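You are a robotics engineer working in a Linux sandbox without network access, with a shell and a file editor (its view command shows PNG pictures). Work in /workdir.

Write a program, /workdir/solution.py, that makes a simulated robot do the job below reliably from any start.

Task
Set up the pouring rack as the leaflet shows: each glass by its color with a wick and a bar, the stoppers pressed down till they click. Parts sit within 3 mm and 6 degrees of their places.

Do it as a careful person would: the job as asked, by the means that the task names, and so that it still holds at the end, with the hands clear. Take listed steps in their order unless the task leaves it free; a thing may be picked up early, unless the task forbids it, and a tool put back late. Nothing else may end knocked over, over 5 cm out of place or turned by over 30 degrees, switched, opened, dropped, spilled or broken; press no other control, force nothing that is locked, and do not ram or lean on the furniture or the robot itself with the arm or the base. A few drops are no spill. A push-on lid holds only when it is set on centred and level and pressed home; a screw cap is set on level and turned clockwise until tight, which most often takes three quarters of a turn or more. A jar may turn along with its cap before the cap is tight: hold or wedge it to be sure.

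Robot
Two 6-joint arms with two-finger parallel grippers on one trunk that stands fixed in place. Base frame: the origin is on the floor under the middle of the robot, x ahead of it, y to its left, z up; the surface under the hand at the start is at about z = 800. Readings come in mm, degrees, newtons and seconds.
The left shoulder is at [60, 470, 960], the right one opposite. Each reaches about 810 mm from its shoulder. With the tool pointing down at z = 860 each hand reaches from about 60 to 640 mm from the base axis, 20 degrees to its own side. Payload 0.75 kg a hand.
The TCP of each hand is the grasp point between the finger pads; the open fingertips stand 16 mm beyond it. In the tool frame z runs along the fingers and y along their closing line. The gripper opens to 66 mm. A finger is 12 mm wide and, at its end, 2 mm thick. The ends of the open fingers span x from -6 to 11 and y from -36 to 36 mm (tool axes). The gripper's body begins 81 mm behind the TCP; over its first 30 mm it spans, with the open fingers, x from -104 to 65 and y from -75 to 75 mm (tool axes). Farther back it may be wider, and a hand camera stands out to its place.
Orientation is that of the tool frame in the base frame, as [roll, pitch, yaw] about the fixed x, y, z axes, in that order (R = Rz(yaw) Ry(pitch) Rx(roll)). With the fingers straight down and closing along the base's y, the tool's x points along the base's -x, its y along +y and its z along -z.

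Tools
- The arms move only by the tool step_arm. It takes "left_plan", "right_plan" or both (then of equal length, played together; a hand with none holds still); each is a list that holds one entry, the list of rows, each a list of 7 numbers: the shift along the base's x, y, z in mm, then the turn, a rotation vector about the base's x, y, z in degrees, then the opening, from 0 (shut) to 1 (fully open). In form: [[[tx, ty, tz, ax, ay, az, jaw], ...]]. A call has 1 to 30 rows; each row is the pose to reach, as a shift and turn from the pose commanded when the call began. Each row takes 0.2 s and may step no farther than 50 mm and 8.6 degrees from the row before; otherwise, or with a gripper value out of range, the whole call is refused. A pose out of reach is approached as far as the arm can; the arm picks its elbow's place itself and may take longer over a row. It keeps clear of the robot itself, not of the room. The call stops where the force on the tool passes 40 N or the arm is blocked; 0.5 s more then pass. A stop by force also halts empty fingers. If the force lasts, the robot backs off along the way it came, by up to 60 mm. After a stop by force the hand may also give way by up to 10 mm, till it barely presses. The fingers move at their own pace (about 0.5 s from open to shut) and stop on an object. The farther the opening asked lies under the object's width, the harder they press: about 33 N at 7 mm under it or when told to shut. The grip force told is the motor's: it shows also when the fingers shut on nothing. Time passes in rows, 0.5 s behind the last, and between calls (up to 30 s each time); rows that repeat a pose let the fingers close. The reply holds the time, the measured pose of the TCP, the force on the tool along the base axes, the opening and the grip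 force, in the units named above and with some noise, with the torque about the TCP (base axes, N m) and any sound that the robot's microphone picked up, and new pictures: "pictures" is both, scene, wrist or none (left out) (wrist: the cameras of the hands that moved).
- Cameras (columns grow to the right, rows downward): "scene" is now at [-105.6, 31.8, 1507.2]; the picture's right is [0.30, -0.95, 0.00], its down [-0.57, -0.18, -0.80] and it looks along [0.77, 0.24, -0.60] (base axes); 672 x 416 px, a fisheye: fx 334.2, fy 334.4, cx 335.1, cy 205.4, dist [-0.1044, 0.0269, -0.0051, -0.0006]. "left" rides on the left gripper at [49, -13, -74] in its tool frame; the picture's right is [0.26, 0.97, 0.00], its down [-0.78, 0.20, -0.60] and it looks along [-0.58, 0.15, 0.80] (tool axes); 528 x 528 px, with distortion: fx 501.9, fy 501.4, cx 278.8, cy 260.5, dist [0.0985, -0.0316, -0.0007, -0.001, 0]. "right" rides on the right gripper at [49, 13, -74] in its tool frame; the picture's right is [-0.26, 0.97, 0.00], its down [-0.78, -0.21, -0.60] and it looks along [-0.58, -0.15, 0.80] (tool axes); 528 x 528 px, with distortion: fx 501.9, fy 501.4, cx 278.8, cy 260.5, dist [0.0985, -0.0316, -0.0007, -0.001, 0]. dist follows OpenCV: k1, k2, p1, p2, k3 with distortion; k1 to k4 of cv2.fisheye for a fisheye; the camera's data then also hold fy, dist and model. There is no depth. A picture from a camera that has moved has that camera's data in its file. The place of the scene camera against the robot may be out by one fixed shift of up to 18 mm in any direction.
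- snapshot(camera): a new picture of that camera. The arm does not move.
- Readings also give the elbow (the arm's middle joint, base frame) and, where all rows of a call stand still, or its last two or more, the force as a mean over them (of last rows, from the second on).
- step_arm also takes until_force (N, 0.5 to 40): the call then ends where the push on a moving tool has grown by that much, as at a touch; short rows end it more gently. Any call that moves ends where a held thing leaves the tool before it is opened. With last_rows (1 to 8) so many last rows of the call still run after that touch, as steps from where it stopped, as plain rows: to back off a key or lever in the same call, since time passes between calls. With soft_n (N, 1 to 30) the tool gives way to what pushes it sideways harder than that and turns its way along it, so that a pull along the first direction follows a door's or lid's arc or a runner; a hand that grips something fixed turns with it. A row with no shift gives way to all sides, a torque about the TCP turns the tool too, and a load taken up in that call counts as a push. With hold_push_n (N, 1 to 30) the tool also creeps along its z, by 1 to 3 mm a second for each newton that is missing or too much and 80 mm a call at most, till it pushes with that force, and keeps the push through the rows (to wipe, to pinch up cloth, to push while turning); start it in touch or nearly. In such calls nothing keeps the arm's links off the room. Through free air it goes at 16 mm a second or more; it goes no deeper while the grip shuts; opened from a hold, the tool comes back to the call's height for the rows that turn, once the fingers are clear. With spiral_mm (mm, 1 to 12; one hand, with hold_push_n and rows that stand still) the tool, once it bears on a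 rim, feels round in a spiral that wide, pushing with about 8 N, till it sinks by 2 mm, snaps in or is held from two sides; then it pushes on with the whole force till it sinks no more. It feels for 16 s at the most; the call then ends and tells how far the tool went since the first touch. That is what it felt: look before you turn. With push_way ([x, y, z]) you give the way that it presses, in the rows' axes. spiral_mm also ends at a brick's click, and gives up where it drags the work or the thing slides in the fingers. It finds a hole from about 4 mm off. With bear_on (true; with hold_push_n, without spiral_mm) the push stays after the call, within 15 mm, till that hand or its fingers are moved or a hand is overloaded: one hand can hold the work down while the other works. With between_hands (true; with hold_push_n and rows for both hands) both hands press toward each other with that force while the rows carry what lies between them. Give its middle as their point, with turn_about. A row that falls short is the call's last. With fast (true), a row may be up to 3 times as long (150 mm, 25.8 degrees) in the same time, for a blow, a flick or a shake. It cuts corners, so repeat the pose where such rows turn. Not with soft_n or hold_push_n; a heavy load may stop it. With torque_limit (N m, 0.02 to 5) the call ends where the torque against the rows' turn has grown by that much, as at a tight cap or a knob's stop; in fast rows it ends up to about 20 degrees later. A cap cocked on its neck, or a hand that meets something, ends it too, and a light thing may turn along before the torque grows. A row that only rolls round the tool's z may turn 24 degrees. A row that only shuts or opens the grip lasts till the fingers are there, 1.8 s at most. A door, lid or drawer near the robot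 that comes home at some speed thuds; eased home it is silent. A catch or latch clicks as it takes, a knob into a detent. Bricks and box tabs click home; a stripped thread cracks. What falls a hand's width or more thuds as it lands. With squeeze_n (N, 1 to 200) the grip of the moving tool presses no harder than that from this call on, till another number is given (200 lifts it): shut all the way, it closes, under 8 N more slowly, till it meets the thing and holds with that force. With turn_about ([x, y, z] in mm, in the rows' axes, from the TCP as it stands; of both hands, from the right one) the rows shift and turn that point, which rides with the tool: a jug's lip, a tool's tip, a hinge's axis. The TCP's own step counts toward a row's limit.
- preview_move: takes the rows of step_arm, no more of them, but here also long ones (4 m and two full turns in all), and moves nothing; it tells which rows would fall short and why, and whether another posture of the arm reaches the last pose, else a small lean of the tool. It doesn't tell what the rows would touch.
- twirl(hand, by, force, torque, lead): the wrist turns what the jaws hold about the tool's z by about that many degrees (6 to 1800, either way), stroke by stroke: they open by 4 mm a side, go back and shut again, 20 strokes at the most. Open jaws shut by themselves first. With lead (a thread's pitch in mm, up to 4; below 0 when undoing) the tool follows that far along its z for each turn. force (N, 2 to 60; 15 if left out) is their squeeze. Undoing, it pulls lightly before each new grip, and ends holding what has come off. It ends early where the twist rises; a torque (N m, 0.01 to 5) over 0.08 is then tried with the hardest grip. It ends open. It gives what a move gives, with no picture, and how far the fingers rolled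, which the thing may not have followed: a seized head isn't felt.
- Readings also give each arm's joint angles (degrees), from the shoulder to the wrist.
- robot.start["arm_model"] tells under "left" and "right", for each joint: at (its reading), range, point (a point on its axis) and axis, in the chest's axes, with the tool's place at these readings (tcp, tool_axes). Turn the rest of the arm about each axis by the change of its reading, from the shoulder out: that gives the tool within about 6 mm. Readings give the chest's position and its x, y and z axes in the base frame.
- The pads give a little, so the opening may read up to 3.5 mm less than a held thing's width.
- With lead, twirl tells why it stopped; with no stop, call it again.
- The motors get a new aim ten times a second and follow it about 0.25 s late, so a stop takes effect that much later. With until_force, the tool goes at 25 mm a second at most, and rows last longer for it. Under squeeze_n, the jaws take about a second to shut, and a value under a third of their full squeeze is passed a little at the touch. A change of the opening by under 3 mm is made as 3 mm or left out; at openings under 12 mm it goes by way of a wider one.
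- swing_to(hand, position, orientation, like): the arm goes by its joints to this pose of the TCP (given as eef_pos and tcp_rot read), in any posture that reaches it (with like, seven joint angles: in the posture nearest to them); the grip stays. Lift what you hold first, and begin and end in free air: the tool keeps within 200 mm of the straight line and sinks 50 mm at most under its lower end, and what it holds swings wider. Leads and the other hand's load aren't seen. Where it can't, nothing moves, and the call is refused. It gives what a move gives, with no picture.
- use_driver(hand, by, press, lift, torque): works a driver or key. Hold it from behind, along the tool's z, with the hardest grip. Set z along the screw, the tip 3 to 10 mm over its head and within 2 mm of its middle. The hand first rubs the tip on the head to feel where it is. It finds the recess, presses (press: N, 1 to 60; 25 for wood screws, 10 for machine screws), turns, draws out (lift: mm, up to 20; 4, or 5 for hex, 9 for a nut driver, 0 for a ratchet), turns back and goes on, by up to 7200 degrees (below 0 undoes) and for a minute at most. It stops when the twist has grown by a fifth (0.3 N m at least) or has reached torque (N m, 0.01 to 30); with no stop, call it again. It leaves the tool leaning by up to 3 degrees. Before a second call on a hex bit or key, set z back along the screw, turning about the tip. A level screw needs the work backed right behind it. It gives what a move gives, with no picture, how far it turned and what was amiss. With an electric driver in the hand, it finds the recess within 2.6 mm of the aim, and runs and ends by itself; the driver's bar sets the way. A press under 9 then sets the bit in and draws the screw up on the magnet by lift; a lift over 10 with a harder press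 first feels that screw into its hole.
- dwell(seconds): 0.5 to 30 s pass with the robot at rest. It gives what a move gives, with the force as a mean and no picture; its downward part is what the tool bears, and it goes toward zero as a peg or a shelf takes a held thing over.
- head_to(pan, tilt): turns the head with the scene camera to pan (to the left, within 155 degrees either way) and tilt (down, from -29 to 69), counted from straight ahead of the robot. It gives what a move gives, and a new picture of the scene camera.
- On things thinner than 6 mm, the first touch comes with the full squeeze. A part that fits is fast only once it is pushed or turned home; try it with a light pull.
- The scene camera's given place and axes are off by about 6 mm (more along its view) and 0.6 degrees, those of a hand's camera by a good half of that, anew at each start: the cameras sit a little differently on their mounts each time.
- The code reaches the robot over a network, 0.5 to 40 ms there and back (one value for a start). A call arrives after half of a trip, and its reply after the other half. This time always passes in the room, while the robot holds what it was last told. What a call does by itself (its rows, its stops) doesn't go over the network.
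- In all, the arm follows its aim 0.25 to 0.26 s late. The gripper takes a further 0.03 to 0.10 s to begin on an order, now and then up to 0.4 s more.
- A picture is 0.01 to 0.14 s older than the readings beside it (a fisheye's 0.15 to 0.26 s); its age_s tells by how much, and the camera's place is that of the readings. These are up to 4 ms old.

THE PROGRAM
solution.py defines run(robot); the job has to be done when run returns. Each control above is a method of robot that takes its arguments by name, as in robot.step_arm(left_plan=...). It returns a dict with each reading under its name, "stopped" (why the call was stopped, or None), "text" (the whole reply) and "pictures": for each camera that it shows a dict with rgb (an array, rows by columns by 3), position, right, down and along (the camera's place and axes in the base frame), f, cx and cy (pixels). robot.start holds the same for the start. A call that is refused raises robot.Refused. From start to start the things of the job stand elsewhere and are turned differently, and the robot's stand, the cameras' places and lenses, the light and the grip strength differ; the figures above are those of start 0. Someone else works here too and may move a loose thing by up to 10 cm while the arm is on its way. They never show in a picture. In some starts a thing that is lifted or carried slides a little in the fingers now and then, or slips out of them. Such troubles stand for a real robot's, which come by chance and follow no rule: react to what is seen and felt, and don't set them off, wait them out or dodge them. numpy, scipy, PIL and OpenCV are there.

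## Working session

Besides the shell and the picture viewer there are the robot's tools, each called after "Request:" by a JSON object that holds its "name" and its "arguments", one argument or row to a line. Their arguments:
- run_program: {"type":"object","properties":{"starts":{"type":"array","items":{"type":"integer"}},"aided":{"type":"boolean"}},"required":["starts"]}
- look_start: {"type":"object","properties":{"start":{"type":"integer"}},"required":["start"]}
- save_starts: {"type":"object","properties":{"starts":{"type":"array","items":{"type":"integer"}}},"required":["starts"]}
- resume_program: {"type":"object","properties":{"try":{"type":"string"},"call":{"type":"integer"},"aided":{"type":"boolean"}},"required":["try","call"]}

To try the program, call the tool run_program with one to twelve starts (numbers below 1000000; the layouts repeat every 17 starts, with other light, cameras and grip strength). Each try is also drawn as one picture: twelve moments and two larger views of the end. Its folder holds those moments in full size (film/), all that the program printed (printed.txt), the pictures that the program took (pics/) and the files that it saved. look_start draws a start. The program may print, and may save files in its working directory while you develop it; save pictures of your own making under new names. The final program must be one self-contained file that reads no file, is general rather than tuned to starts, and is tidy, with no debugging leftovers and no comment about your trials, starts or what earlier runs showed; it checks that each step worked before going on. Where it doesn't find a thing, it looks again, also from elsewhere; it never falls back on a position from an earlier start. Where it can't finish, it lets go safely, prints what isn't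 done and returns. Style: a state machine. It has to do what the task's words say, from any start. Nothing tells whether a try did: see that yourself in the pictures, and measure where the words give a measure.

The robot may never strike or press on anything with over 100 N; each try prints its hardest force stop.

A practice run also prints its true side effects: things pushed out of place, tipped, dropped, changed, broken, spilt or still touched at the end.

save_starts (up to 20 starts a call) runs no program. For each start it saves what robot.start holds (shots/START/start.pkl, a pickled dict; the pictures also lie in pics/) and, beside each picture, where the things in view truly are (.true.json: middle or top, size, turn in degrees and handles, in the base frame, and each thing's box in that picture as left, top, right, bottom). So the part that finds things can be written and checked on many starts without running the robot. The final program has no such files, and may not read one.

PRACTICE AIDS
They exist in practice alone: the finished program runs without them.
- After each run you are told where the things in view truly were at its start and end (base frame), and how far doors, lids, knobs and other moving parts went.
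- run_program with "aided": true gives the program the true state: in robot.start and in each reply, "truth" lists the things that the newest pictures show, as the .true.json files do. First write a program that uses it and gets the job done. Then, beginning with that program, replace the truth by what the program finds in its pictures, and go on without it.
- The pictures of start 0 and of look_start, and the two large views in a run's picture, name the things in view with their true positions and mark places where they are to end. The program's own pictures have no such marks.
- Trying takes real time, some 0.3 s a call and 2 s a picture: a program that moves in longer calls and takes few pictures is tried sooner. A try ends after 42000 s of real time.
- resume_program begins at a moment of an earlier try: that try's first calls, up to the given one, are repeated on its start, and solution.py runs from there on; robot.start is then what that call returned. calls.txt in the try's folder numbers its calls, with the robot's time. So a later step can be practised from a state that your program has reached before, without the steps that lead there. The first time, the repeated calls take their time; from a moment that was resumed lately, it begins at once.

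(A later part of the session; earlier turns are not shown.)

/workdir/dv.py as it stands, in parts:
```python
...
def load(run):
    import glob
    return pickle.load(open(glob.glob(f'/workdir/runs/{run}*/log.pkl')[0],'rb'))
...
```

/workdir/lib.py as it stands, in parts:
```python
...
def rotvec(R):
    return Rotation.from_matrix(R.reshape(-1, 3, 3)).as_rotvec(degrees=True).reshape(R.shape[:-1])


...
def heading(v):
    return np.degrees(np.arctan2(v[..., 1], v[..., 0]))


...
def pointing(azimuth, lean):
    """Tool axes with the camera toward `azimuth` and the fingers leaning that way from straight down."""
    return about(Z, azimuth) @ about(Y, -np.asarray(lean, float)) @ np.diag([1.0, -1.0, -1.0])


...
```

```bash
cd /workdir && cat tmp/truth_all.txt | cut -c1-220 | head -150; cat runs/010_start13/printed.txt | cut -c1-260; ls runs/010_start13 runs/010_start13/film; cat tmp/t4.py tmp/t8.py
```

```text
start 0
    pink votive glass [501.0, 218.0, 841.0] [50.0, 50.0, 65.0] -75.0 0 [808.0, 873.0]
    pouring rack [412.0, 20.0, 814.0] [190.0, 190.0, 28.0] -94.0 0 [800.0, 828.0]
    purple votive glass [501.0, 365.0, 841.0] [50.0, 50.0, 65.0] -116.0 0 [808.0, 873.0]
    scent marker [411.0, -228.0, 857.0] [34.0, 12.0, 99.0] 51.0 0 [808.0, 907.0]
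    teal votive glass [503.0, 462.0, 841.0] [50.0, 50.0, 65.0] 114.0 0 [808.0, 873.0]
    votive wick [372.0, 366.0, 857.0] [20.0, 20.0, 99.0] -89.0 0 [808.0, 907.0]
    votive wick [373.0, 288.0, 857.0] [20.0, 20.0, 99.0] -89.0 0 [808.0, 907.0]
    votive wick [374.0, 210.0, 857.0] [20.0, 20.0, 99.0] -89.0 0 [808.0, 907.0]
    wick bar [448.0, -131.0, 811.0] [68.0, 16.0, 12.0] -94.0 6 [801.0, 821.0]
    wick bar [475.0, -205.0, 814.0] [68.0, 16.0, 12.0] 0.0 0 [808.0, 820.0]
    wick bar [489.0, -362.0, 814.0] [68.0, 16.0, 12.0] -18.0 0 [808.0, 820.0]
    wick bar [530.0, -283.0, 814.0] [68.0, 16.0, 12.0] -95.0 0 [808.0, 820.0]
    wick stopper [316.0, -324.0, 807.0] [16.0, 16.0, 15.0] -59.0 0 [800.0, 815.0]
    wick stopper [362.0, -270.0, 815.0] [16.0, 16.0, 15.0] -132.0 0 [808.0, 823.0]
    wick stopper [394.0, -164.0, 815.0] [16.0, 16.0, 15.0] 47.0 0 [808.0, 823.0]
    yellow votive glass [468.0, 289.0, 841.0] [50.0, 50.0, 65.0] -89.0 0 [808.0, 873.0]
start 1
    pink votive glass [443.0, 85.0, 841.0] [50.0, 50.0, 65.0] 18.0 0 [808.0, 873.0]
    pouring rack [350.0, -74.0, 814.0] [190.0, 190.0, 28.0] -92.0 0 [800.0, 828.0]
    purple votive glass [391.0, 257.0, 841.0] [50.0, 50.0, 65.0] 107.0 0 [808.0, 873.0]
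    scent marker [400.0, -531.0, 857.0] [34.0, 12.0, 99.0] -180.0 0 [808.0, 907.0]
    teal votive glass [454.0, 350.0, 841.0] [50.0, 50.0, 65.0] -122.0 0 [808.0, 873.0]
    votive wick [317.0, 240.0, 857.0] [20.0, 20.0, 99.0] -90.0 0 [808.0, 907.0]
    votive wick [317.0, 318.0, 857.0] [20.0, 20.0, 99.0] -90.0 0 [808.0, 907.0]
    votive wick [318.0, 84.0, 857.0] [20.0, 20.0, 99.0] -90.0 0 [808.0, 907.0]
    votive wick [318.0, 162.0, 857.0] [20.0, 20.0, 99.0] -90.0 0 [808.0, 907.0]
    wick bar [399.0, -262.0, 814.0] [68.0, 16.0, 12.0] 11.0 0 [808.0, 820.0]
    wick bar [444.0, -456.0, 814.0] [68.0, 16.0, 12.0] 165.0 0 [808.0, 820.0]
    wick bar [470.0, -369.0, 814.0] [68.0, 16.0, 12.0] 92.0 0 [808.0, 820.0]
    wick bar [481.0, -285.0, 811.0] [68.0, 16.0, 12.0] -79.0 8 [800.0, 821.0]
    wick stopper [277.0, -360.0, 815.0] [16.0, 16.0, 15.0] -134.0 0 [808.0, 823.0]
    wick stopper [365.0, -201.0, 807.0] [16.0, 16.0, 15.0] 130.0 0 [800.0, 815.0]
    yellow votive glass [413.0, 162.0, 841.0] [50.0, 50.0, 65.0] -90.0 0 [808.0, 873.0]
start 2
    pink votive glass [430.0, 205.0, 841.0] [50.0, 50.0, 65.0] -84.0 0 [808.0, 873.0]
    pouring rack [367.0, 32.0, 814.0] [190.0, 190.0, 28.0] -89.0 0 [800.0, 828.0]
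    purple votive glass [442.0, 366.0, 841.0] [50.0, 50.0, 65.0] 30.0 0 [808.0, 873.0]
    scent marker [373.0, -248.0, 857.0] [34.0, 12.0, 99.0] 37.0 0 [808.0, 907.0]
    teal votive glass [432.0, 478.0, 841.0] [50.0, 50.0, 65.0] -38.0 0 [808.0, 873.0]
    votive wick [310.0, 427.0, 857.0] [20.0, 20.0, 99.0] -84.0 0 [808.0, 907.0]
    votive wick [318.0, 350.0, 857.0] [20.0, 20.0, 99.0] -84.0 0 [808.0, 907.0]
    votive wick [327.0, 272.0, 857.0] [20.0, 20.0, 99.0] -84.0 0 [808.0, 907.0]
    votive wick [335.0, 195.0, 857.0] [20.0, 20.0, 99.0] -84.0 0 [808.0, 907.0]
    wick bar [386.0, -128.0, 814.0] [68.0, 16.0, 12.0] -1.0 0 [808.0, 820.0]
    wick bar [395.0, -306.0, 814.0] [68.0, 16.0, 12.0] -7.0 0 [808.0, 820.0]
    wick bar [420.0, -384.0, 814.0] [68.0, 16.0, 12.0] 8.0 0 [808.0, 820.0]
    wick bar [435.0, -223.0, 814.0] [68.0, 16.0, 12.0] -83.0 0 [808.0, 820.0]
    wick stopper [275.0, -246.0, 815.0] [16.0, 16.0, 15.0] -119.0 0 [808.0, 823.0]
    wick stopper [324.0, -206.0, 815.0] [16.0, 16.0, 15.0] 18.0 0 [808.0, 823.0]
    yellow votive glass [421.0, 283.0, 841.0] [50.0, 50.0, 65.0] -84.0 0 [808.0, 873.0]
start 3
    pink votive glass [480.0, 199.0, 841.0] [50.0, 50.0, 65.0] 107.0 0 [808.0, 873.0]
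    pouring rack [374.0, 25.0, 814.0] [190.0, 190.0, 28.0] -87.0 0 [800.0, 828.0]
    purple votive glass [452.0, 362.0, 841.0] [50.0, 50.0, 65.0] -91.0 0 [808.0, 873.0]
    scent marker [352.0, -158.0, 857.0] [34.0, 12.0, 99.0] 132.0 0 [808.0, 907.0]
    teal votive glass [449.0, 442.0, 841.0] [50.0, 50.0, 65.0] 109.0 0 [808.0, 873.0]
    votive wick [323.0, 426.0, 857.0] [20.0, 20.0, 99.0] -88.0 0 [808.0, 907.0]
    votive wick [326.0, 348.0, 857.0] [20.0, 20.0, 99.0] -88.0 0 [808.0, 907.0]
    votive wick [329.0, 271.0, 857.0] [20.0, 20.0, 99.0] -88.0 0 [808.0, 907.0]
    votive wick [333.0, 193.0, 857.0] [20.0, 20.0, 99.0] -88.0 0 [808.0, 907.0]
    wick bar [418.0, -123.0, 811.0] [68.0, 16.0, 12.0] 124.0 9 [800.0, 822.0]
    wick bar [425.0, -265.0, 814.0] [68.0, 16.0, 12.0] 0.0 0 [808.0, 820.0]
    wick bar [425.0, -205.0, 814.0] [68.0, 16.0, 12.0] 0.0 0 [808.0, 820.0]
    wick bar [453.0, -343.0, 814.0] [68.0, 16.0, 12.0] -168.0 0 [808.0, 820.0]
    wick stopper [289.0, -200.0, 815.0] [16.0, 16.0, 15.0] 86.0 0 [808.0, 823.0]
    wick stopper [322.0, -116.0, 815.0] [16.0, 16.0, 15.0] -90.0 0 [808.0, 823.0]
    yellow votive glass [424.0, 275.0, 841.0] [50.0, 50.0, 65.0] -88.0 0 [808.0, 873.0]
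start 4
    bar board [430.0, -420.0, 810.0] [320.0, 205.0, 20.0] -90.0 0 [800.0, 820.0]
    glass board [412.0, 162.0, 804.0] [320.0, 205.0, 8.0] -87.0 0 [800.0, 808.0]
    pink votive glass [491.0, 39.0, 841.0] [50.0, 50.0, 65.0] -77.0 0 [808.0, 873.0]
    pouring rack [430.0, -130.0, 814.0] [190.0, 190.0, 28.0] -90.0 0 [800.0, 828.0]
    purple votive glass [451.0, 220.0, 841.0] [50.0, 50.0, 65.0] -106.0 0 [808.0, 873.0]
    scent marker [389.0, -431.0, 857.0] [34.0, 12.0, 99.0] -38.0 0 [808.0, 907.0]
    teal votive glass [502.0, 310.0, 841.0] [50.0, 50.0, 65.0] 89.0 0 [808.0, 873.0]
    votive wick [357.0, 277.0, 857.0] [20.0, 20.0, 99.0] -87.0 0 [808.0, 907.0]
    votive wick [361.0, 199.0, 857.0] [20.0, 20.0, 99.0] -87.0 0 [808.0, 907.0]
    votive wick [364.0, 121.0, 857.0] [20.0, 20.0, 99.0] -87.0 0 [808.0, 907.0]
    votive wick [368.0, 43.0, 857.0] [20.0, 20.0, 99.0] -87.0 0 [808.0, 907.0]
    wick bar [474.0, -272.0, 811.0] [68.0, 16.0, 12.0] -52.0 9 [800.0, 822.0]
    wick bar [475.0, -475.0, 814.0] [68.0, 16.0, 12.0] 0.0 0 [808.0, 820.0]
    wick bar [475.0, -355.0, 814.0] [68.0, 16.0, 12.0] 0.0 0 [808.0, 820.0]
    wick bar [511.0, -424.0, 814.0] [68.0, 16.0, 12.0] 137.0 0 [808.0, 820.0]
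    yellow votive glass [459.0, 126.0, 841.0] [50.0, 50.0, 65.0] -87.0 0 [808.0, 873.0]
start 5
    pink votive glass [513.0, 178.0, 841.0] [50.0, 50.0, 65.0] -47.0 0 [808.0, 873.0]
    pouring rack [430.0, 20.0, 814.0] [190.0, 190.0, 28.0] -90.0 0 [800.0, 828.0]
    purple votive glass [470.0, 354.0, 841.0] [50.0, 50.0, 65.0] -87.0 0 [808.0, 873.0]
    scent marker [484.0, -106.0, 849.0] [34.0, 12.0, 99.0] 124.0 0 [800.0, 899.0]
    teal votive glass [486.0, 448.0, 841.0] [50.0, 50.0, 65.0] -152.0 0 [808.0, 873.0]
    votive wick [371.0, 427.0, 857.0] [20.0, 20.0, 99.0] -87.0 0 [808.0, 907.0]
    votive wick [375.0, 349.0, 857.0] [20.0, 20.0, 99.0] -87.0 0 [808.0, 907.0]
    votive wick [380.0, 271.0, 857.0] [20.0, 20.0, 99.0] -87.0 0 [808.0, 907.0]
    votive wick [384.0, 193.0, 857.0] [20.0, 20.0, 99.0] -87.0 0 [808.0, 907.0]
    wick bar [454.0, -221.0, 814.0] [68.0, 16.0, 12.0] -172.0 0 [808.0, 820.0]
    wick bar [460.0, -175.0, 814.0] [68.0, 16.0, 12.0] -9.0 0 [808.0, 820.0]
    wick bar [474.0, -367.0, 814.0] [68.0, 16.0, 12.0] 163.0 0 [808.0, 820.0]
    wick bar [479.0, -292.0, 814.0] [68.0, 16.0, 12.0] -3.0 0 [808.0, 820.0]
    wick stopper [329.0, -101.0, 807.0] [16.0, 16.0, 15.0] 36.0 0 [800.0, 815.0]
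    wick stopper [335.0, -226.0, 815.0] [16.0, 16.0, 15.0] 131.0 0 [808.0, 823.0]
    yellow votive glass [461.0, 280.0, 841.0] [50.0, 50.0, 65.0] 151.0 0 [808.0, 873.0]
start 6
    pink votive glass [481.0, 104.0, 841.0] [50.0, 50.0, 65.0] 177.0 0 [808.0, 873.0]
    pouring rack [420.0, -74.0, 814.0] [190.0, 190.0, 28.0] 7.0 0 [800.0, 828.0]
    purple votive glass [452.0, 261.0, 841.0] [50.0, 50.0, 65.0] -88.0 0 [808.0, 873.0]
    scent marker [329.0, -327.0, 857.0] [34.0, 12.0, 99.0] 64.0 0 [808.0, 907.0]
    teal votive glass [495.0, 348.0, 841.0] [50.0, 50.0, 65.0] 151.0 0 [808.0, 873.0]
    votive wick [354.0, 335.0, 857.0] [20.0, 20.0, 99.0] -88.0 0 [808.0, 907.0]
    votive wick [357.0, 257.0, 857.0] [20.0, 20.0, 99.0] -88.0 0 [808.0, 907.0]
    votive wick [360.0, 180.0, 857.0] [20.0, 20.0, 99.0] -88.0 0 [808.0, 907.0]
    votive wick [364.0, 102.0, 857.0] [20.0, 20.0, 99.0] -88.0 0 [808.0, 907.0]
    wick bar [424.0, -431.0, 814.0] [68.0, 16.0, 12.0] -118.0 0 [808.0, 820.0]
    wick bar [472.0, -356.0, 814.0] [68.0, 16.0, 12.0] -1.0 0 [808.0, 820.0]
    wick bar [487.0, -212.0, 814.0] [68.0, 16.0, 12.0] -10.0 0 [808.0, 820.0]
    wick bar [509.0, -312.0, 811.0] [68.0, 16.0, 12.0] -167.0 6 [801.0, 821.0]
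    wick stopper [305.0, -241.0, 807.0] [16.0, 16.0, 15.0] -147.0 90 [797.0, 818.0]
    wick stopper [343.0, -280.0, 815.0] [16.0, 16.0, 15.0] 42.0 0 [808.0, 823.0]
    yellow votive glass [455.0, 183.0, 841.0] [50.0, 50.0, 65.0] -88.0 0 [808.0, 873.0]
start 7
    pink votive glass [519.0, 66.0, 841.0] [50.0, 50.0, 65.0] 165.0 0 [808.0, 873.0]
    pouring rack [435.0, -131.0, 814.0] [190.0, 190.0, 28.0] -91.0 0 [800.0, 828.0]
    purple votive glass [460.0, 246.0, 841.0] [50.0, 50.0, 65.0] -84.0 0 [808.0, 873.0]
    scent marker [414.0, -549.0, 857.0] [34.0, 12.0, 99.0] -127.0 0 [808.0, 907.0]
    teal votive glass [436.0, 325.0, 841.0] [50.0, 50.0, 65.0] 56.0 0 [808.0, 873.0]
    votive wick [358.0, 313.0, 857.0] [20.0, 20.0, 99.0] -84.0 0 [808.0, 907.0]
    votive wick [366.0, 235.0, 857.0] [20.0, 20.0, 99.0] -84.0 0 [808.0, 907.0]
    votive wick [375.0, 158.0, 857.0] [20.0, 20.0, 99.0] -84.0 0 [808.0, 907.0]
    votive wick [383.0, 80.0, 857.0] [20.0, 20.0, 99.0] -84.0 0 [808.0, 907.0]
    wick bar [457.0, -440.0, 814.0] [68.0, 16.0, 12.0] 73.0 0 [808.0, 820.0]
    wick bar [475.0, -355.0, 814.0] [68.0, 16.0, 12.0] 0.0 0 [808.0, 820.0]
    wick bar [475.0, -295.0, 814.0] [68.0, 16.0, 12.0] 0.0 0 [808.0, 820.0]
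    wick bar [533.0, -515.0, 811.0] [68.0, 16.0, 12.0] -77.0 10 [800.0, 822.0]
    wick stopper [357.0, -248.0, 807.0] [16.0, 16.0, 15.0] -169.0 90 [797.0, 818.0]
    wick stopper [399.0, -361.0, 815.0] [16.0, 16.0, 15.0] 57.0 0 [808.0, 823.0]
    yellow votive glass [456.0, 147.0, 841.0] [50.0, 50.0, 65.0] 170.0 0 [808.0, 873.0]
start 8
    pink votive glass [430.0, 122.0, 841.0] [50.0, 50.0, 65.0] -93.0 0 [808.0, 873.0]
    pouring rack [393.0, -27.0, 814.0] [190.0, 190.0, 28.0] -88.0 0 [800.0, 828.0]
    purple votive glass [413.0, 297.0, 841.0] [50.0, 50.0, 65.0] -94.0 0 [808.0, 873.0]
    scent marker [461.0, -420.0, 857.0] [34.0, 12.0, 99.0] 55.0 0 [808.0, 907.0]
    teal votive glass [412.0, 431.0, 838.0] [50.0, 50.0, 65.0] -149.0 20 [796.0, 881.0]
    votive wick [308.0, 148.0, 857.0] [20.0, 20.0, 99.0] -94.0 0 [808.0, 907.0]
    votive wick [313.0, 226.0, 857.0] [20.0, 20.0, 99.0] -94.0 0 [808.0, 907.0]
    votive wick [318.0, 304.0, 857.0] [20.0, 20.0, 99.0] -94.0 0 [808.0, 907.0]
    votive wick [323.0, 381.0, 857.0] [20.0, 20.0, 99.0] -94.0 0 [808.0, 907.0]
    wick bar [408.0, -255.0, 814.0] [68.0, 16.0, 12.0] 3.0 0 [808.0, 820.0]
    wick bar [411.0, -315.0, 814.0] [68.0, 16.0, 12.0] 3.0 0 [808.0, 820.0]
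    wick bar [414.0, -375.0, 814.0] [68.0, 16.0, 12.0] 3.0 0 [808.0, 820.0]
    wick bar [430.0, -183.0, 814.0] [68.0, 16.0, 12.0] -52.0 0 [808.0, 820.0]
right 0 0.84 [-1.35 11.33  2.78  0.48 -1.91  2.98] arrive [ 4.4  -2.02  2.21  0.33 -0.08  0.62]
right 1 0.95 [-0.54  1.03 -1.53  0.33  0.53  0.21] arrive [-1.11  0.57 -0.22 -0.16 -0.13 -0.35]
cannot [ 52.27  56.84  10.88  26.12 110.32  93.24] 6.497872623787068
right 3 0.99 [-1.06  0.89  0.45 -0.04 -0.4  -0.27] arrive [ 3.98  0.4   0.79 -0.07  0.18 -0.09]
right 4 0.99 [-0.23  0.02 -0.16 -0.05 -0.01  0.02] arrive [-2.47 -0.24  1.14  0.24 -0.27  0.37]
right 5 0.99 [ 0.09 -0.4  -0.04 -0.02 -0.06 -0.07] arrive [ 1.82  0.52  0.37 -0.36  0.19  0.11]
right 6 0.99 [-0.21 -0.06  0.22  0.16  0.03 -0.03] arrive [-2.54  1.96  0.16  0.11 -0.27 -0.73]
right 7 0.99 [-0.3   0.13  0.09  0.05 -0.02  0.01] arrive [-2.53 -0.31 -1.65  0.07  0.04  0.01]
right 8 0.90 [ 0.18 -0.14 -0.03 -0.06 -0.08 -0.02] arrive [ 0.52 -1.89  0.94 -0.11 -0.01  0.02]
right 9 1.00 [-0.17  0.11  0.04  0.08  0.03  0.03] arrive [ 3.05  2.28  0.32 -0.02  0.39  0.45]
left 0 0.88 [ 5.03  8.85 -1.39  1.3  -0.39 -0.43] arrive [ 2.45 -0.07  0.66 -0.14  0.16  0.04]
left 1 0.94 [ 1.95 -3.46 -0.34 -0.06 -0.21  0.01] arrive [ 1.57  0.56  0.34  0.33 -0.2  -0.24]
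left 2 0.99 [-0.14 -0.39  0.29 -0.25 -0.    0.06] arrive [ 0.51  1.02 -0.23  0.03 -0.21  0.19]
left 3 0.98 [-0.13  0.11 -0.02 -0.01  0.08  0.05] arrive [ 1.36 -0.69  1.41 -0.29  0.35 -0.14]
left 4 0.93 [-0.29  0.33  0.18  0.04  0.03 -0.01] arrive [-3.22  0.72 -0.29 -0.07 -0.31  0.01]
left 5 0.98 [-0.11  0.01  0.21 -0.09  0.12 -0.04] arrive [ 1.73 -0.67  1.54 -0.1   0.01  0.39]
cannot [-57.09  57.51  10.99 -20.55 111.88 -96.02] 41.35780816147013
left 7 0.98 [ 0.02  0.12  0.03  0.08  0.13 -0.03] arrive [-0.03  1.94 -0.65  0.19  0.22 -0.62]
left 8 0.92 [ 0.5   0.11 -0.2  -0.02 -0.06  0.01] arrive [ 0.82 -1.65  0.25  0.04  0.02  0.61]
cannot [-60.91  59.67  11.08   0.42 125.16  -2.18] 1.1123364411755408
glass [407.39 219.49 807.89   0.03  -0.03  -0.  ] 0.97
descend [-0.1 -1.4  1.1] [0.3 0.6 0.1] [-0.1  0.9 -0.1] F [ 1.5 -0.6  1.3]
width 48.0 moved [ 0.08 -0.05  0.09  0.1  -0.   -0.  ] F [-0.4 -0.3  4.1]
in hand [ 0.72 -0.35 -0.07 -0.19 -0.08  0.  ] 0.97 169 [0.05 0.05 0.06 0.06 0.05 0.  ] w 48.0
settle [-2.17 -0.72  8.73] [-0.4  1.4 -0.9] [0.2 0.3 1.3] [ 0.2 -0.2 -0.4]
descend [ 0.4 -0.4  0. ] [-0.7  1.5 -0.3] [-0.7  0.7  0.2] F [ 0.4 -1.3  3.9]
glass put [-0.24  0.27 -0.11 -0.04 -0.06  0.  ] 0.9347826086956522
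wick [314.81 138.48 807.09   0.02  -0.14   0.  ] 0.85
descend [ 0.8 -0.1 -0.1] [-0.1  0.8 -0.2] [-0.4 -0.1 -0. ] F [-0.6 -0.8  2.4]
width 1.2 moved [-0.11  0.8   0.4  -0.1  -0.1  -0.  ] F [ 0.6 -0.2  4.8]
in hand [2.85 0.49 0.98 0.73 0.27 0.  ] 0.88 153 [0.2  0.15 0.79 0.72 1.03 0.  ] w 1.6
settle [-2.15 -0.7   8.7 ] [ 0.7  1.1 -2. ] [ 0.1 -0.4  0.7] [ 0.6  0.1 -0.1] [ 0.3 -1.3  0.3] [ 0.3 -0.8  1.6] [ 1.2 -0.9 -0.6] [-1.7  2.6 -1.6] [ 3.7 -5.5  1.8] [-1.7  1.9  1.1]
descend [-0.2 -0.4 -0.9] [-3.5  5.3 -1.8] F [0.4 0.7 4.8]
wick put [ 3.75 -3.79 10.99 -3.2   2.38 -8.  ] 0.4109947643979058
bar [ 449.01 -238.14  807.92    0.45   -0.12  -21.56] 0.86
descend [ 0.4 -0.8 -0.9] [ 0.1 -0.5 -0.9] [-0.2 -0.4 -1. ] F [-0.5  0.4  1.6]
width 10.1 moved [0.14 0.07 0.45 0.01 0.11 0.  ] F [-1.1  0.4  5.6]
in hand [-1.35  0.7  -0.14 -0.3  -0.74 -0.25] 0.83 74 [0.3  0.11 0.38 0.7  1.34 0.34] w 10.1
cannot [ 57.91   3.61 126.78 177.08  43.01  -1.71] 0.0008239152415032494
cannot [ 57.96  19.72 124.54 177.88  81.87  -2.51] 0.0005369580641128079
slip [ 1.39  0.11 -1.85 -0.87  0.66  0.74]
wick by right [ 0.66 -2.19  1.56  0.33 -0.   -0.  ] 0.2742857142857143 96
settle [ 1.59 -1.01  8.14] [-0.2 -3.1 -3.9] [ 0.3 -1.  -2.7] [-2.1 -1.5 -5.9] [-0.8  0.9  2.5] [-2.5  1.2 -2.9] [-3.3 -1.8 -6.4] [2.7 0.5 1.7] [ 1.1 -0.3 -3.5] [-0.2 -4.3 -6.7]
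descend [ 2.1  0.9 -5.4] [ -0.3  -6.3 -11.5] [-2.   2.1 17.6] F [ 1.4 -1.5 17.2]
Traceback (most recent call last):
  File "solution.py", line 611, in run
    try: go(R)
         ~~^^^
  File "solution.py", line 700, in go
    descend(r,hole,np.r_[tip[:2],seat[2,3]+65.5],4); snap(R,l,'barside'); r.grip(26); r.slide(60*Z); r.grip(66); v=snap(R,r,'barput'); snap(R,l,'barside')
    ~~~~~~~^^^^^^^^^^^^^^^^^^^^^^^^^^^^^^^^^^^^^^^^
  File "solution.py", line 633, in descend
    t=np.r_[target[:2],p0[2]+(target[2]-p0[2])*(i+1)/n]; a.slide(a.off(point,t),step=5); es.append(a.off(point,t))
                                                         ~~~~~~~^^^^^^^^^^^^^^^^^^^^^^^
  File "solution.py", line 572, in slide
    self.follow(self.cal.joints(path) + self.q - self.cal.joints(stops[0]), turning=False)
    ~~~~~~~~~~~^^^^^^^^^^^^^^^^^^^^^^^^^^^^^^^^^^^^^^^^^^^^^^^^^^^^^^^^^^^^^^^^^^^^^^^^^^^
  File "solution.py", line 563, in follow
    raise Trouble(f"the {self.side} arm stopped: {reply['stopped']}")
<run_path>.Trouble: the right arm stopped: stopped in row 4 (right hand): the force on the tool passed its limit at 47 N (the readings are from after the stop); the commanded pose is now the measured one
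runs/010_start13:
calls.txt
film
film.png
log.pkl
pics
printed.txt
solution.py

runs/010_start13/film:
00_0s.png
01_16s.png
02_41s.png
03_63s.png
04_84s.png
05_107s.png
06_128s.png
07_151s.png
08_176s.png
09_212s.png
10_251s.png
11_290s.png
import sys; sys.path.insert(0,'/workdir')
from dv import *
L=load(sys.argv[1]); ims=[]
for i,(n,kw,r,tag) in enumerate(L):
    if tag in sys.argv[2].split(',') or n in sys.argv[2].split(','):
        for p in r['pictures'].values():
            im=p['rgb'].copy(); cv2.putText(im,f"{i} {tag} {r.get('width','')}",(4,14),0,.5,(255,255,0),1); ims.append(im)
sheet(ims,sys.argv[3],int(sys.argv[4]) if len(sys.argv)>4 else 3)
import sys; sys.path.insert(0,'/workdir/tmp')
from t5 import *
from dims import *
L10=load('010')
def wv(L,i): r=L[i][2]; return View(list(r['pictures'].values())[0],r['cam'])
seat=upright([357,-19,800],-2)@pose([-48,48,16])
r=L10[60][2]
items=[(wv(L,260),upright([470,289,808])),(wv(L10,74),seat),(wv(L10,60),pose(r['tool'][:3,3]-40*Z)),(wv(L10,105),seat)]
ims=[];S={}
for k,(v,T) in enumerate(items):
    T=Fit(GLASS,T,np.array([3,3,3,1,1,0]),[v]).pose; eye=apply(inv(T),v.pose[None,:3,3])[0]
    zs=np.arange(0,30,.5); rs=np.arange(8,22.1,.25); M=np.zeros((len(zs),len(rs)))
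    for i,z in enumerate(zs):
        for j,rr in enumerate(rs):
            e=ring(np.array([0,0,z]),rr,1.5); t=(65-z)/(eye[2]-z); ok=norm((e[:,:3]+(eye-e[:,:3])*t)[:,:2],axis=1)<20
            if ok.sum()>8: M[i,j]=np.minimum(v.profiles(e[ok],T,np.array([0.]))[0],1.5).mean()
    if k<3:
        for a,b in((0,22),(22,57)):
            m=M[:,a:b]; o=np.argsort(-m.ravel())[:4]; print(k,[(zs[i//m.shape[1]].item(),rs[a+i%m.shape[1]].item(),round(m.ravel()[i].item(),2)) for i in o])
    v.rgb=255*(v.rgb/255)**.6
    ims.append(draw(v,[],3,(v.project(apply(T,np.array([[0,0,15.]])))[0],90)))
sheet(ims,'tmp/m.png',4)
```

View /workdir/start0/pics/000_scene.png

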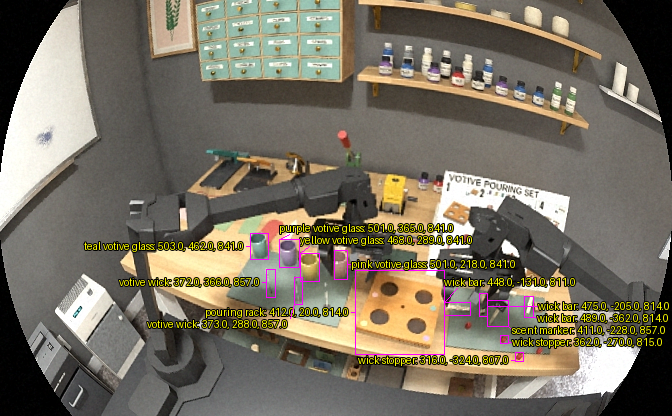

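```bash
cd /workdir && python3 - <<'E'
import sys; sys.path.insert(0,'.')
from dv import *
L=load('009'); print(sorted(set(t for *_,t in L)))
E
python3 tmp/t4.py 009 leaflet tmp/m.png 3; python3 tmp/t4.py 010 wickheld,wickover,wickput,glassput tmp/m2.png 3
```

```text
['', 'bar', 'cal', 'finger', 'glass', 'leaflet', 'marker', 'stopper', 'wick']
```

View /workdir/tmp/m2.png

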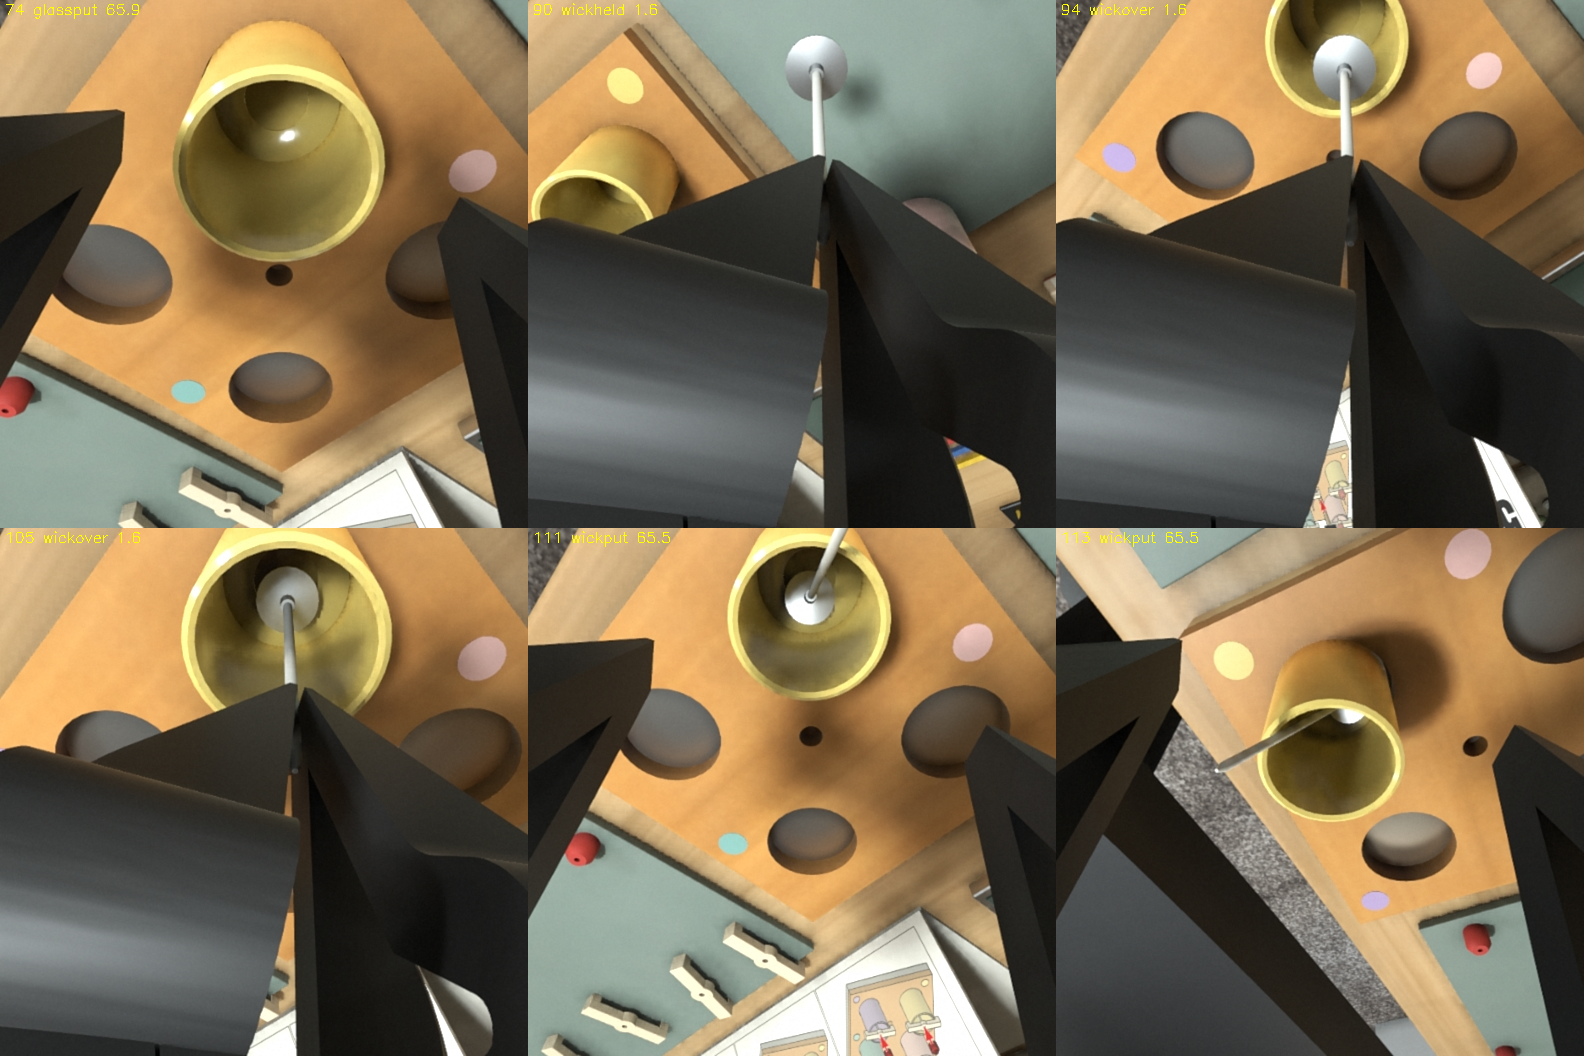

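```bash
cd /workdir && python3 - <<'E'
import sys; sys.path.insert(0,'.')
from dv import *
L=load('010')
for i in range(80,112):
    n,kw,r,tag=L[i]
    if n=='step_arm':
        rows=np.array(kw['left_plan'][0]); print(i,len(rows),rows[-1].round(1),'->',r['left_eef_pos'],r['left_tcp_rot'],r.get('left_mean force',r['left_wrist_force']),r['left_grip_width'],r['stopped'])
    else: print(i,n,tag,r['tool'][:3,3], rotvec(r['tool'][:3,:3]@pointing(heading(r['tool'][:3,0]),0).T))
print(L[104][2]['text'])
print(L[0][2]['truth'][:3])
E
```

```text
80 6 [ -3.5  -4.8 -43.9  -0.2   0.1   0.3   1. ] -> [320.4, 138.7, 937.1] [178.9, -0.9, 127.1] [0.56, -0.1, 1.93] 65.9 None
81 snapshot wick [316.11 136.72 937.09] [ 0.11 -0.18  0.  ]
82 3 [0.  0.  0.  0.  0.  0.  0.5] -> [320.3, 138.8, 936.6] [178.9, -0.9, 127.4] [0.58, 0.02, 1.84] 30.0 None
83 5 [ -0.3   1.9 -11.2   0.    0.    0.    0.5] -> [318.7, 140.5, 925.6] [178.9, -0.8, 127.4] [0.33, 0.04, 1.81] 30.0 None
84 5 [  1.5   0.3 -11.3   0.    0.    0.    0.5] -> [319.6, 139.6, 914.5] [178.9, -0.8, 127.4] [0.3, -0.35, 1.56] 30.0 None
85 5 [  0.3   1.  -11.4   0.    0.    0.    0.5] -> [319.8, 140.5, 903.2] [178.9, -0.8, 127.4] [0.16, -0.54, 1.58] 30.0 None
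86 3 [0. 0. 0. 0. 0. 0. 0.] -> [320.4, 140.8, 902.8] [178.8, -0.7, 127.4] [0.26, -0.9, 3.92] 1.2 None
87 4 [0. 0. 0. 0. 0. 0. 0.] -> [320.5, 140.9, 902.8] [178.8, -0.7, 127.4] [0.61, -0.79, 5.58] 1.2 None
88 6 [-1.6  2.1 36.3  0.   0.   0.   0. ] -> [316.5, 146.1, 926.3] [178.8, -2.5, 127.6] [0.26, -0.22, -2.51] 1.6 None
89 8 [-1.5  2.2 70.2  0.  -0.   0.2  0. ] -> [317.0, 145.9, 995.4] [178.7, -2.6, 127.6] [0.12, -0.49, -2.64] 1.6 None
90 snapshot wickheld [312.7  143.76 995.47] [ 1.55  0.74 -0.01]
91 4 [-0.6  0.8 24.5  0.  -0.   0.1  0. ] -> [317.4, 145.9, 1021.8] [178.7, -2.4, 127.6] [0.3, -0.36, -2.32] 1.6 None
92 11 [  -6.6 -113.4   -8.2   -1.5   -0.3  -10.     0. ] -> [310.7, 33.9, 1019.5] [179.7, -0.1, 118.2] [-3.16, 4.81, -1.75] 1.6 None
93 4 [  2.3   2.2 -13.9  -0.6  -1.3  -0.3   0. ] -> [314.1, 34.4, 996.4] [178.7, 0.2, 118.0] [4.17, -7.13, 1.12] 1.6 None
94 snapshot wickover [310.41  32.47 996.45] [-0.8  -0.88  0.  ]
95 5 [ -1.2  -3.5 -46.8   1.    1.4  -0.3   0. ] -> [313.7, 32.0, 962.1] [179.2, 0.0, 117.6] [0.51, -0.96, 1.85] 1.6 None
96 8 [ -1.3   2.8 -26.9   0.    0.    0.    0. ] -> [309.6, 33.3, 937.3] [179.3, 0.2, 117.1] [-0.4, -0.33, 1.48] 1.6 None
97 4 [ 2.3  1.2 -7.7  0.   0.   0.   0. ] -> [311.8, 34.9, 928.9] [179.3, 0.1, 117.1] [0.0, -0.83, 1.64] 1.6 None
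98 3 [ 0.9 -0.3 -2.3  0.   0.   0.   0. ] -> [312.1, 34.5, 926.7] [179.3, 0.1, 117.1] [-0.45, -0.28, 1.71] 1.6 None
99 11 [-1.6 -0.5  8.6  0.   0.   0.   0. ] -> [310.5, 35.3, 935.0] [179.4, 0.1, 117.2] [-0.01, -0.65, 1.43] 1.6 None
100 3 [ 1.7 -0.9 -5.4  0.   0.   0.   0. ] -> [312.1, 34.8, 928.0] [179.4, -0.2, 117.2] [-1.13, 1.36, 1.03] 1.6 None
101 3 [ 1.3 -1.   1.6  0.   0.   0.   0. ] -> [312.1, 34.7, 927.2] [179.4, -0.5, 117.2] [-2.92, 5.09, -0.45] 1.6 None
102 11 [-1.2 -1.   5.1  0.   0.   0.   0. ] -> [312.4, 31.4, 936.9] [179.4, 0.1, 117.2] [0.37, -0.55, 1.78] 1.6 None
103 3 [-2.4  6.7  4.6  0.   0.   0.   0. ] -> [309.6, 37.9, 927.9] [179.4, -1.3, 117.1] [3.54, -6.13, 0.01] 1.6 None
104 3 [  6.7  -9.4 -10.    0.    0.    0.    0. ] -> [315.1, 31.6, 925.5] [179.4, -0.7, 117.2] [-3.56, 4.96, -0.49] 1.6 None
105 snapshot wickover [311.9   29.46 925.39] [-0.36  0.1  -0.  ]
106 3 [-4.7  3.9  4.7  0.   0.   0.   0. ] -> [314.0, 33.3, 922.9] [179.4, -1.1, 117.2] [2.91, -5.75, 0.01] 1.6 None
107 3 [  1.3  -4.  -15.5   0.    0.    0.    0. ] -> [316.3, 29.3, 920.4] [179.4, 0.1, 117.1] [0.52, -0.65, 3.02] 1.6 None
108 3 [0.  0.  0.  0.  0.  0.  0.5] -> [316.1, 28.7, 920.4] [179.5, 0.3, 117.2] [0.34, -1.06, 0.25] 29.6 None
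109 8 [-2.8  5.1 60.4  0.   0.   0.   0.5] -> [312.1, 36.7, 963.0] [179.5, -1.9, 117.2] [0.24, -0.95, -2.32] 29.6 None
110 3 [0. 0. 0. 0. 0. 0. 1.] -> [312.2, 36.6, 963.4] [179.5, -1.8, 117.2] [0.75, -1.91, -1.63] 65.5 None
111 snapshot wickput [308.73  34.66 963.36] [0.65 0.7  0.  ]
clock: 178.8
left_eef_pos: [315.1, 31.6, 925.5]
left_tcp_rot: [179.4, -0.7, 117.2]
left_wrist_force: [-2.8, 6.1, -0.7]
left_mean force: [-3.56, 4.96, -0.49]
left_wrist_torque: [0.06, 0.03, 0.05]
left_grip_width: 1.6
left_grasp_force: 31.2
left_joint angles: [60.1, 33.3, 0.0, 66.9, -0.6, 80.5, -2.7]
left_elbow: [167.1, 284.0, 1177.9]
right_eef_pos: [229.9, -426.7, 1100.5]
right_tcp_rot: [-179.5, 2.2, -177.5]
right_wrist_force: [0.7, 0.8, -1.0]
right_mean force: [0.19, -0.3, -0.31]
right_wrist_torque: [-0.01, 0.01, 0.04]
right_grip_width: 65.9
right_grasp_force: 0.0
right_joint angles: [15.3, -35.4, 0.0, 113.6, -1.0, 99.8, 12.6]
right_elbow: [-61.2, -503.1, 1239.0]
left joints allow a turn about the tool's z of: [170.0, -170.0]
chest position: [0.1, -0.0, 960.1]
chest axes: [[1.0, 0.0, 0.0], [0.0, 1.0, 0.0], [0.0, 0.0, 1.0]]
head pan, tilt: [0.0, 47.9]
[{'name': 'pouring rack', 'centre': [357.0, -19.0, 814.0], 'size': [190.0, 190.0, 28.0], 'yaw': -92.0, 'tilt': 0, 'foot_top_z': [800.0, 828.0]}, {'name': 'pink votive glass', 'centre': [447.0, 127.0, 841.0], 'size': [50.0, 50.0, 65.0], 'yaw': -15.0, 'tilt': 0, 'foot_top_z': [808.0, 873.0]}, {'name': 'votive wick', 'centre': [311.0, 373.0, 857.0], 'size': [20.0, 20.0, 99.0], 'yaw': -89.0, 'tilt': 0, 'foot_top_z': [808.0, 907.0]}]
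```

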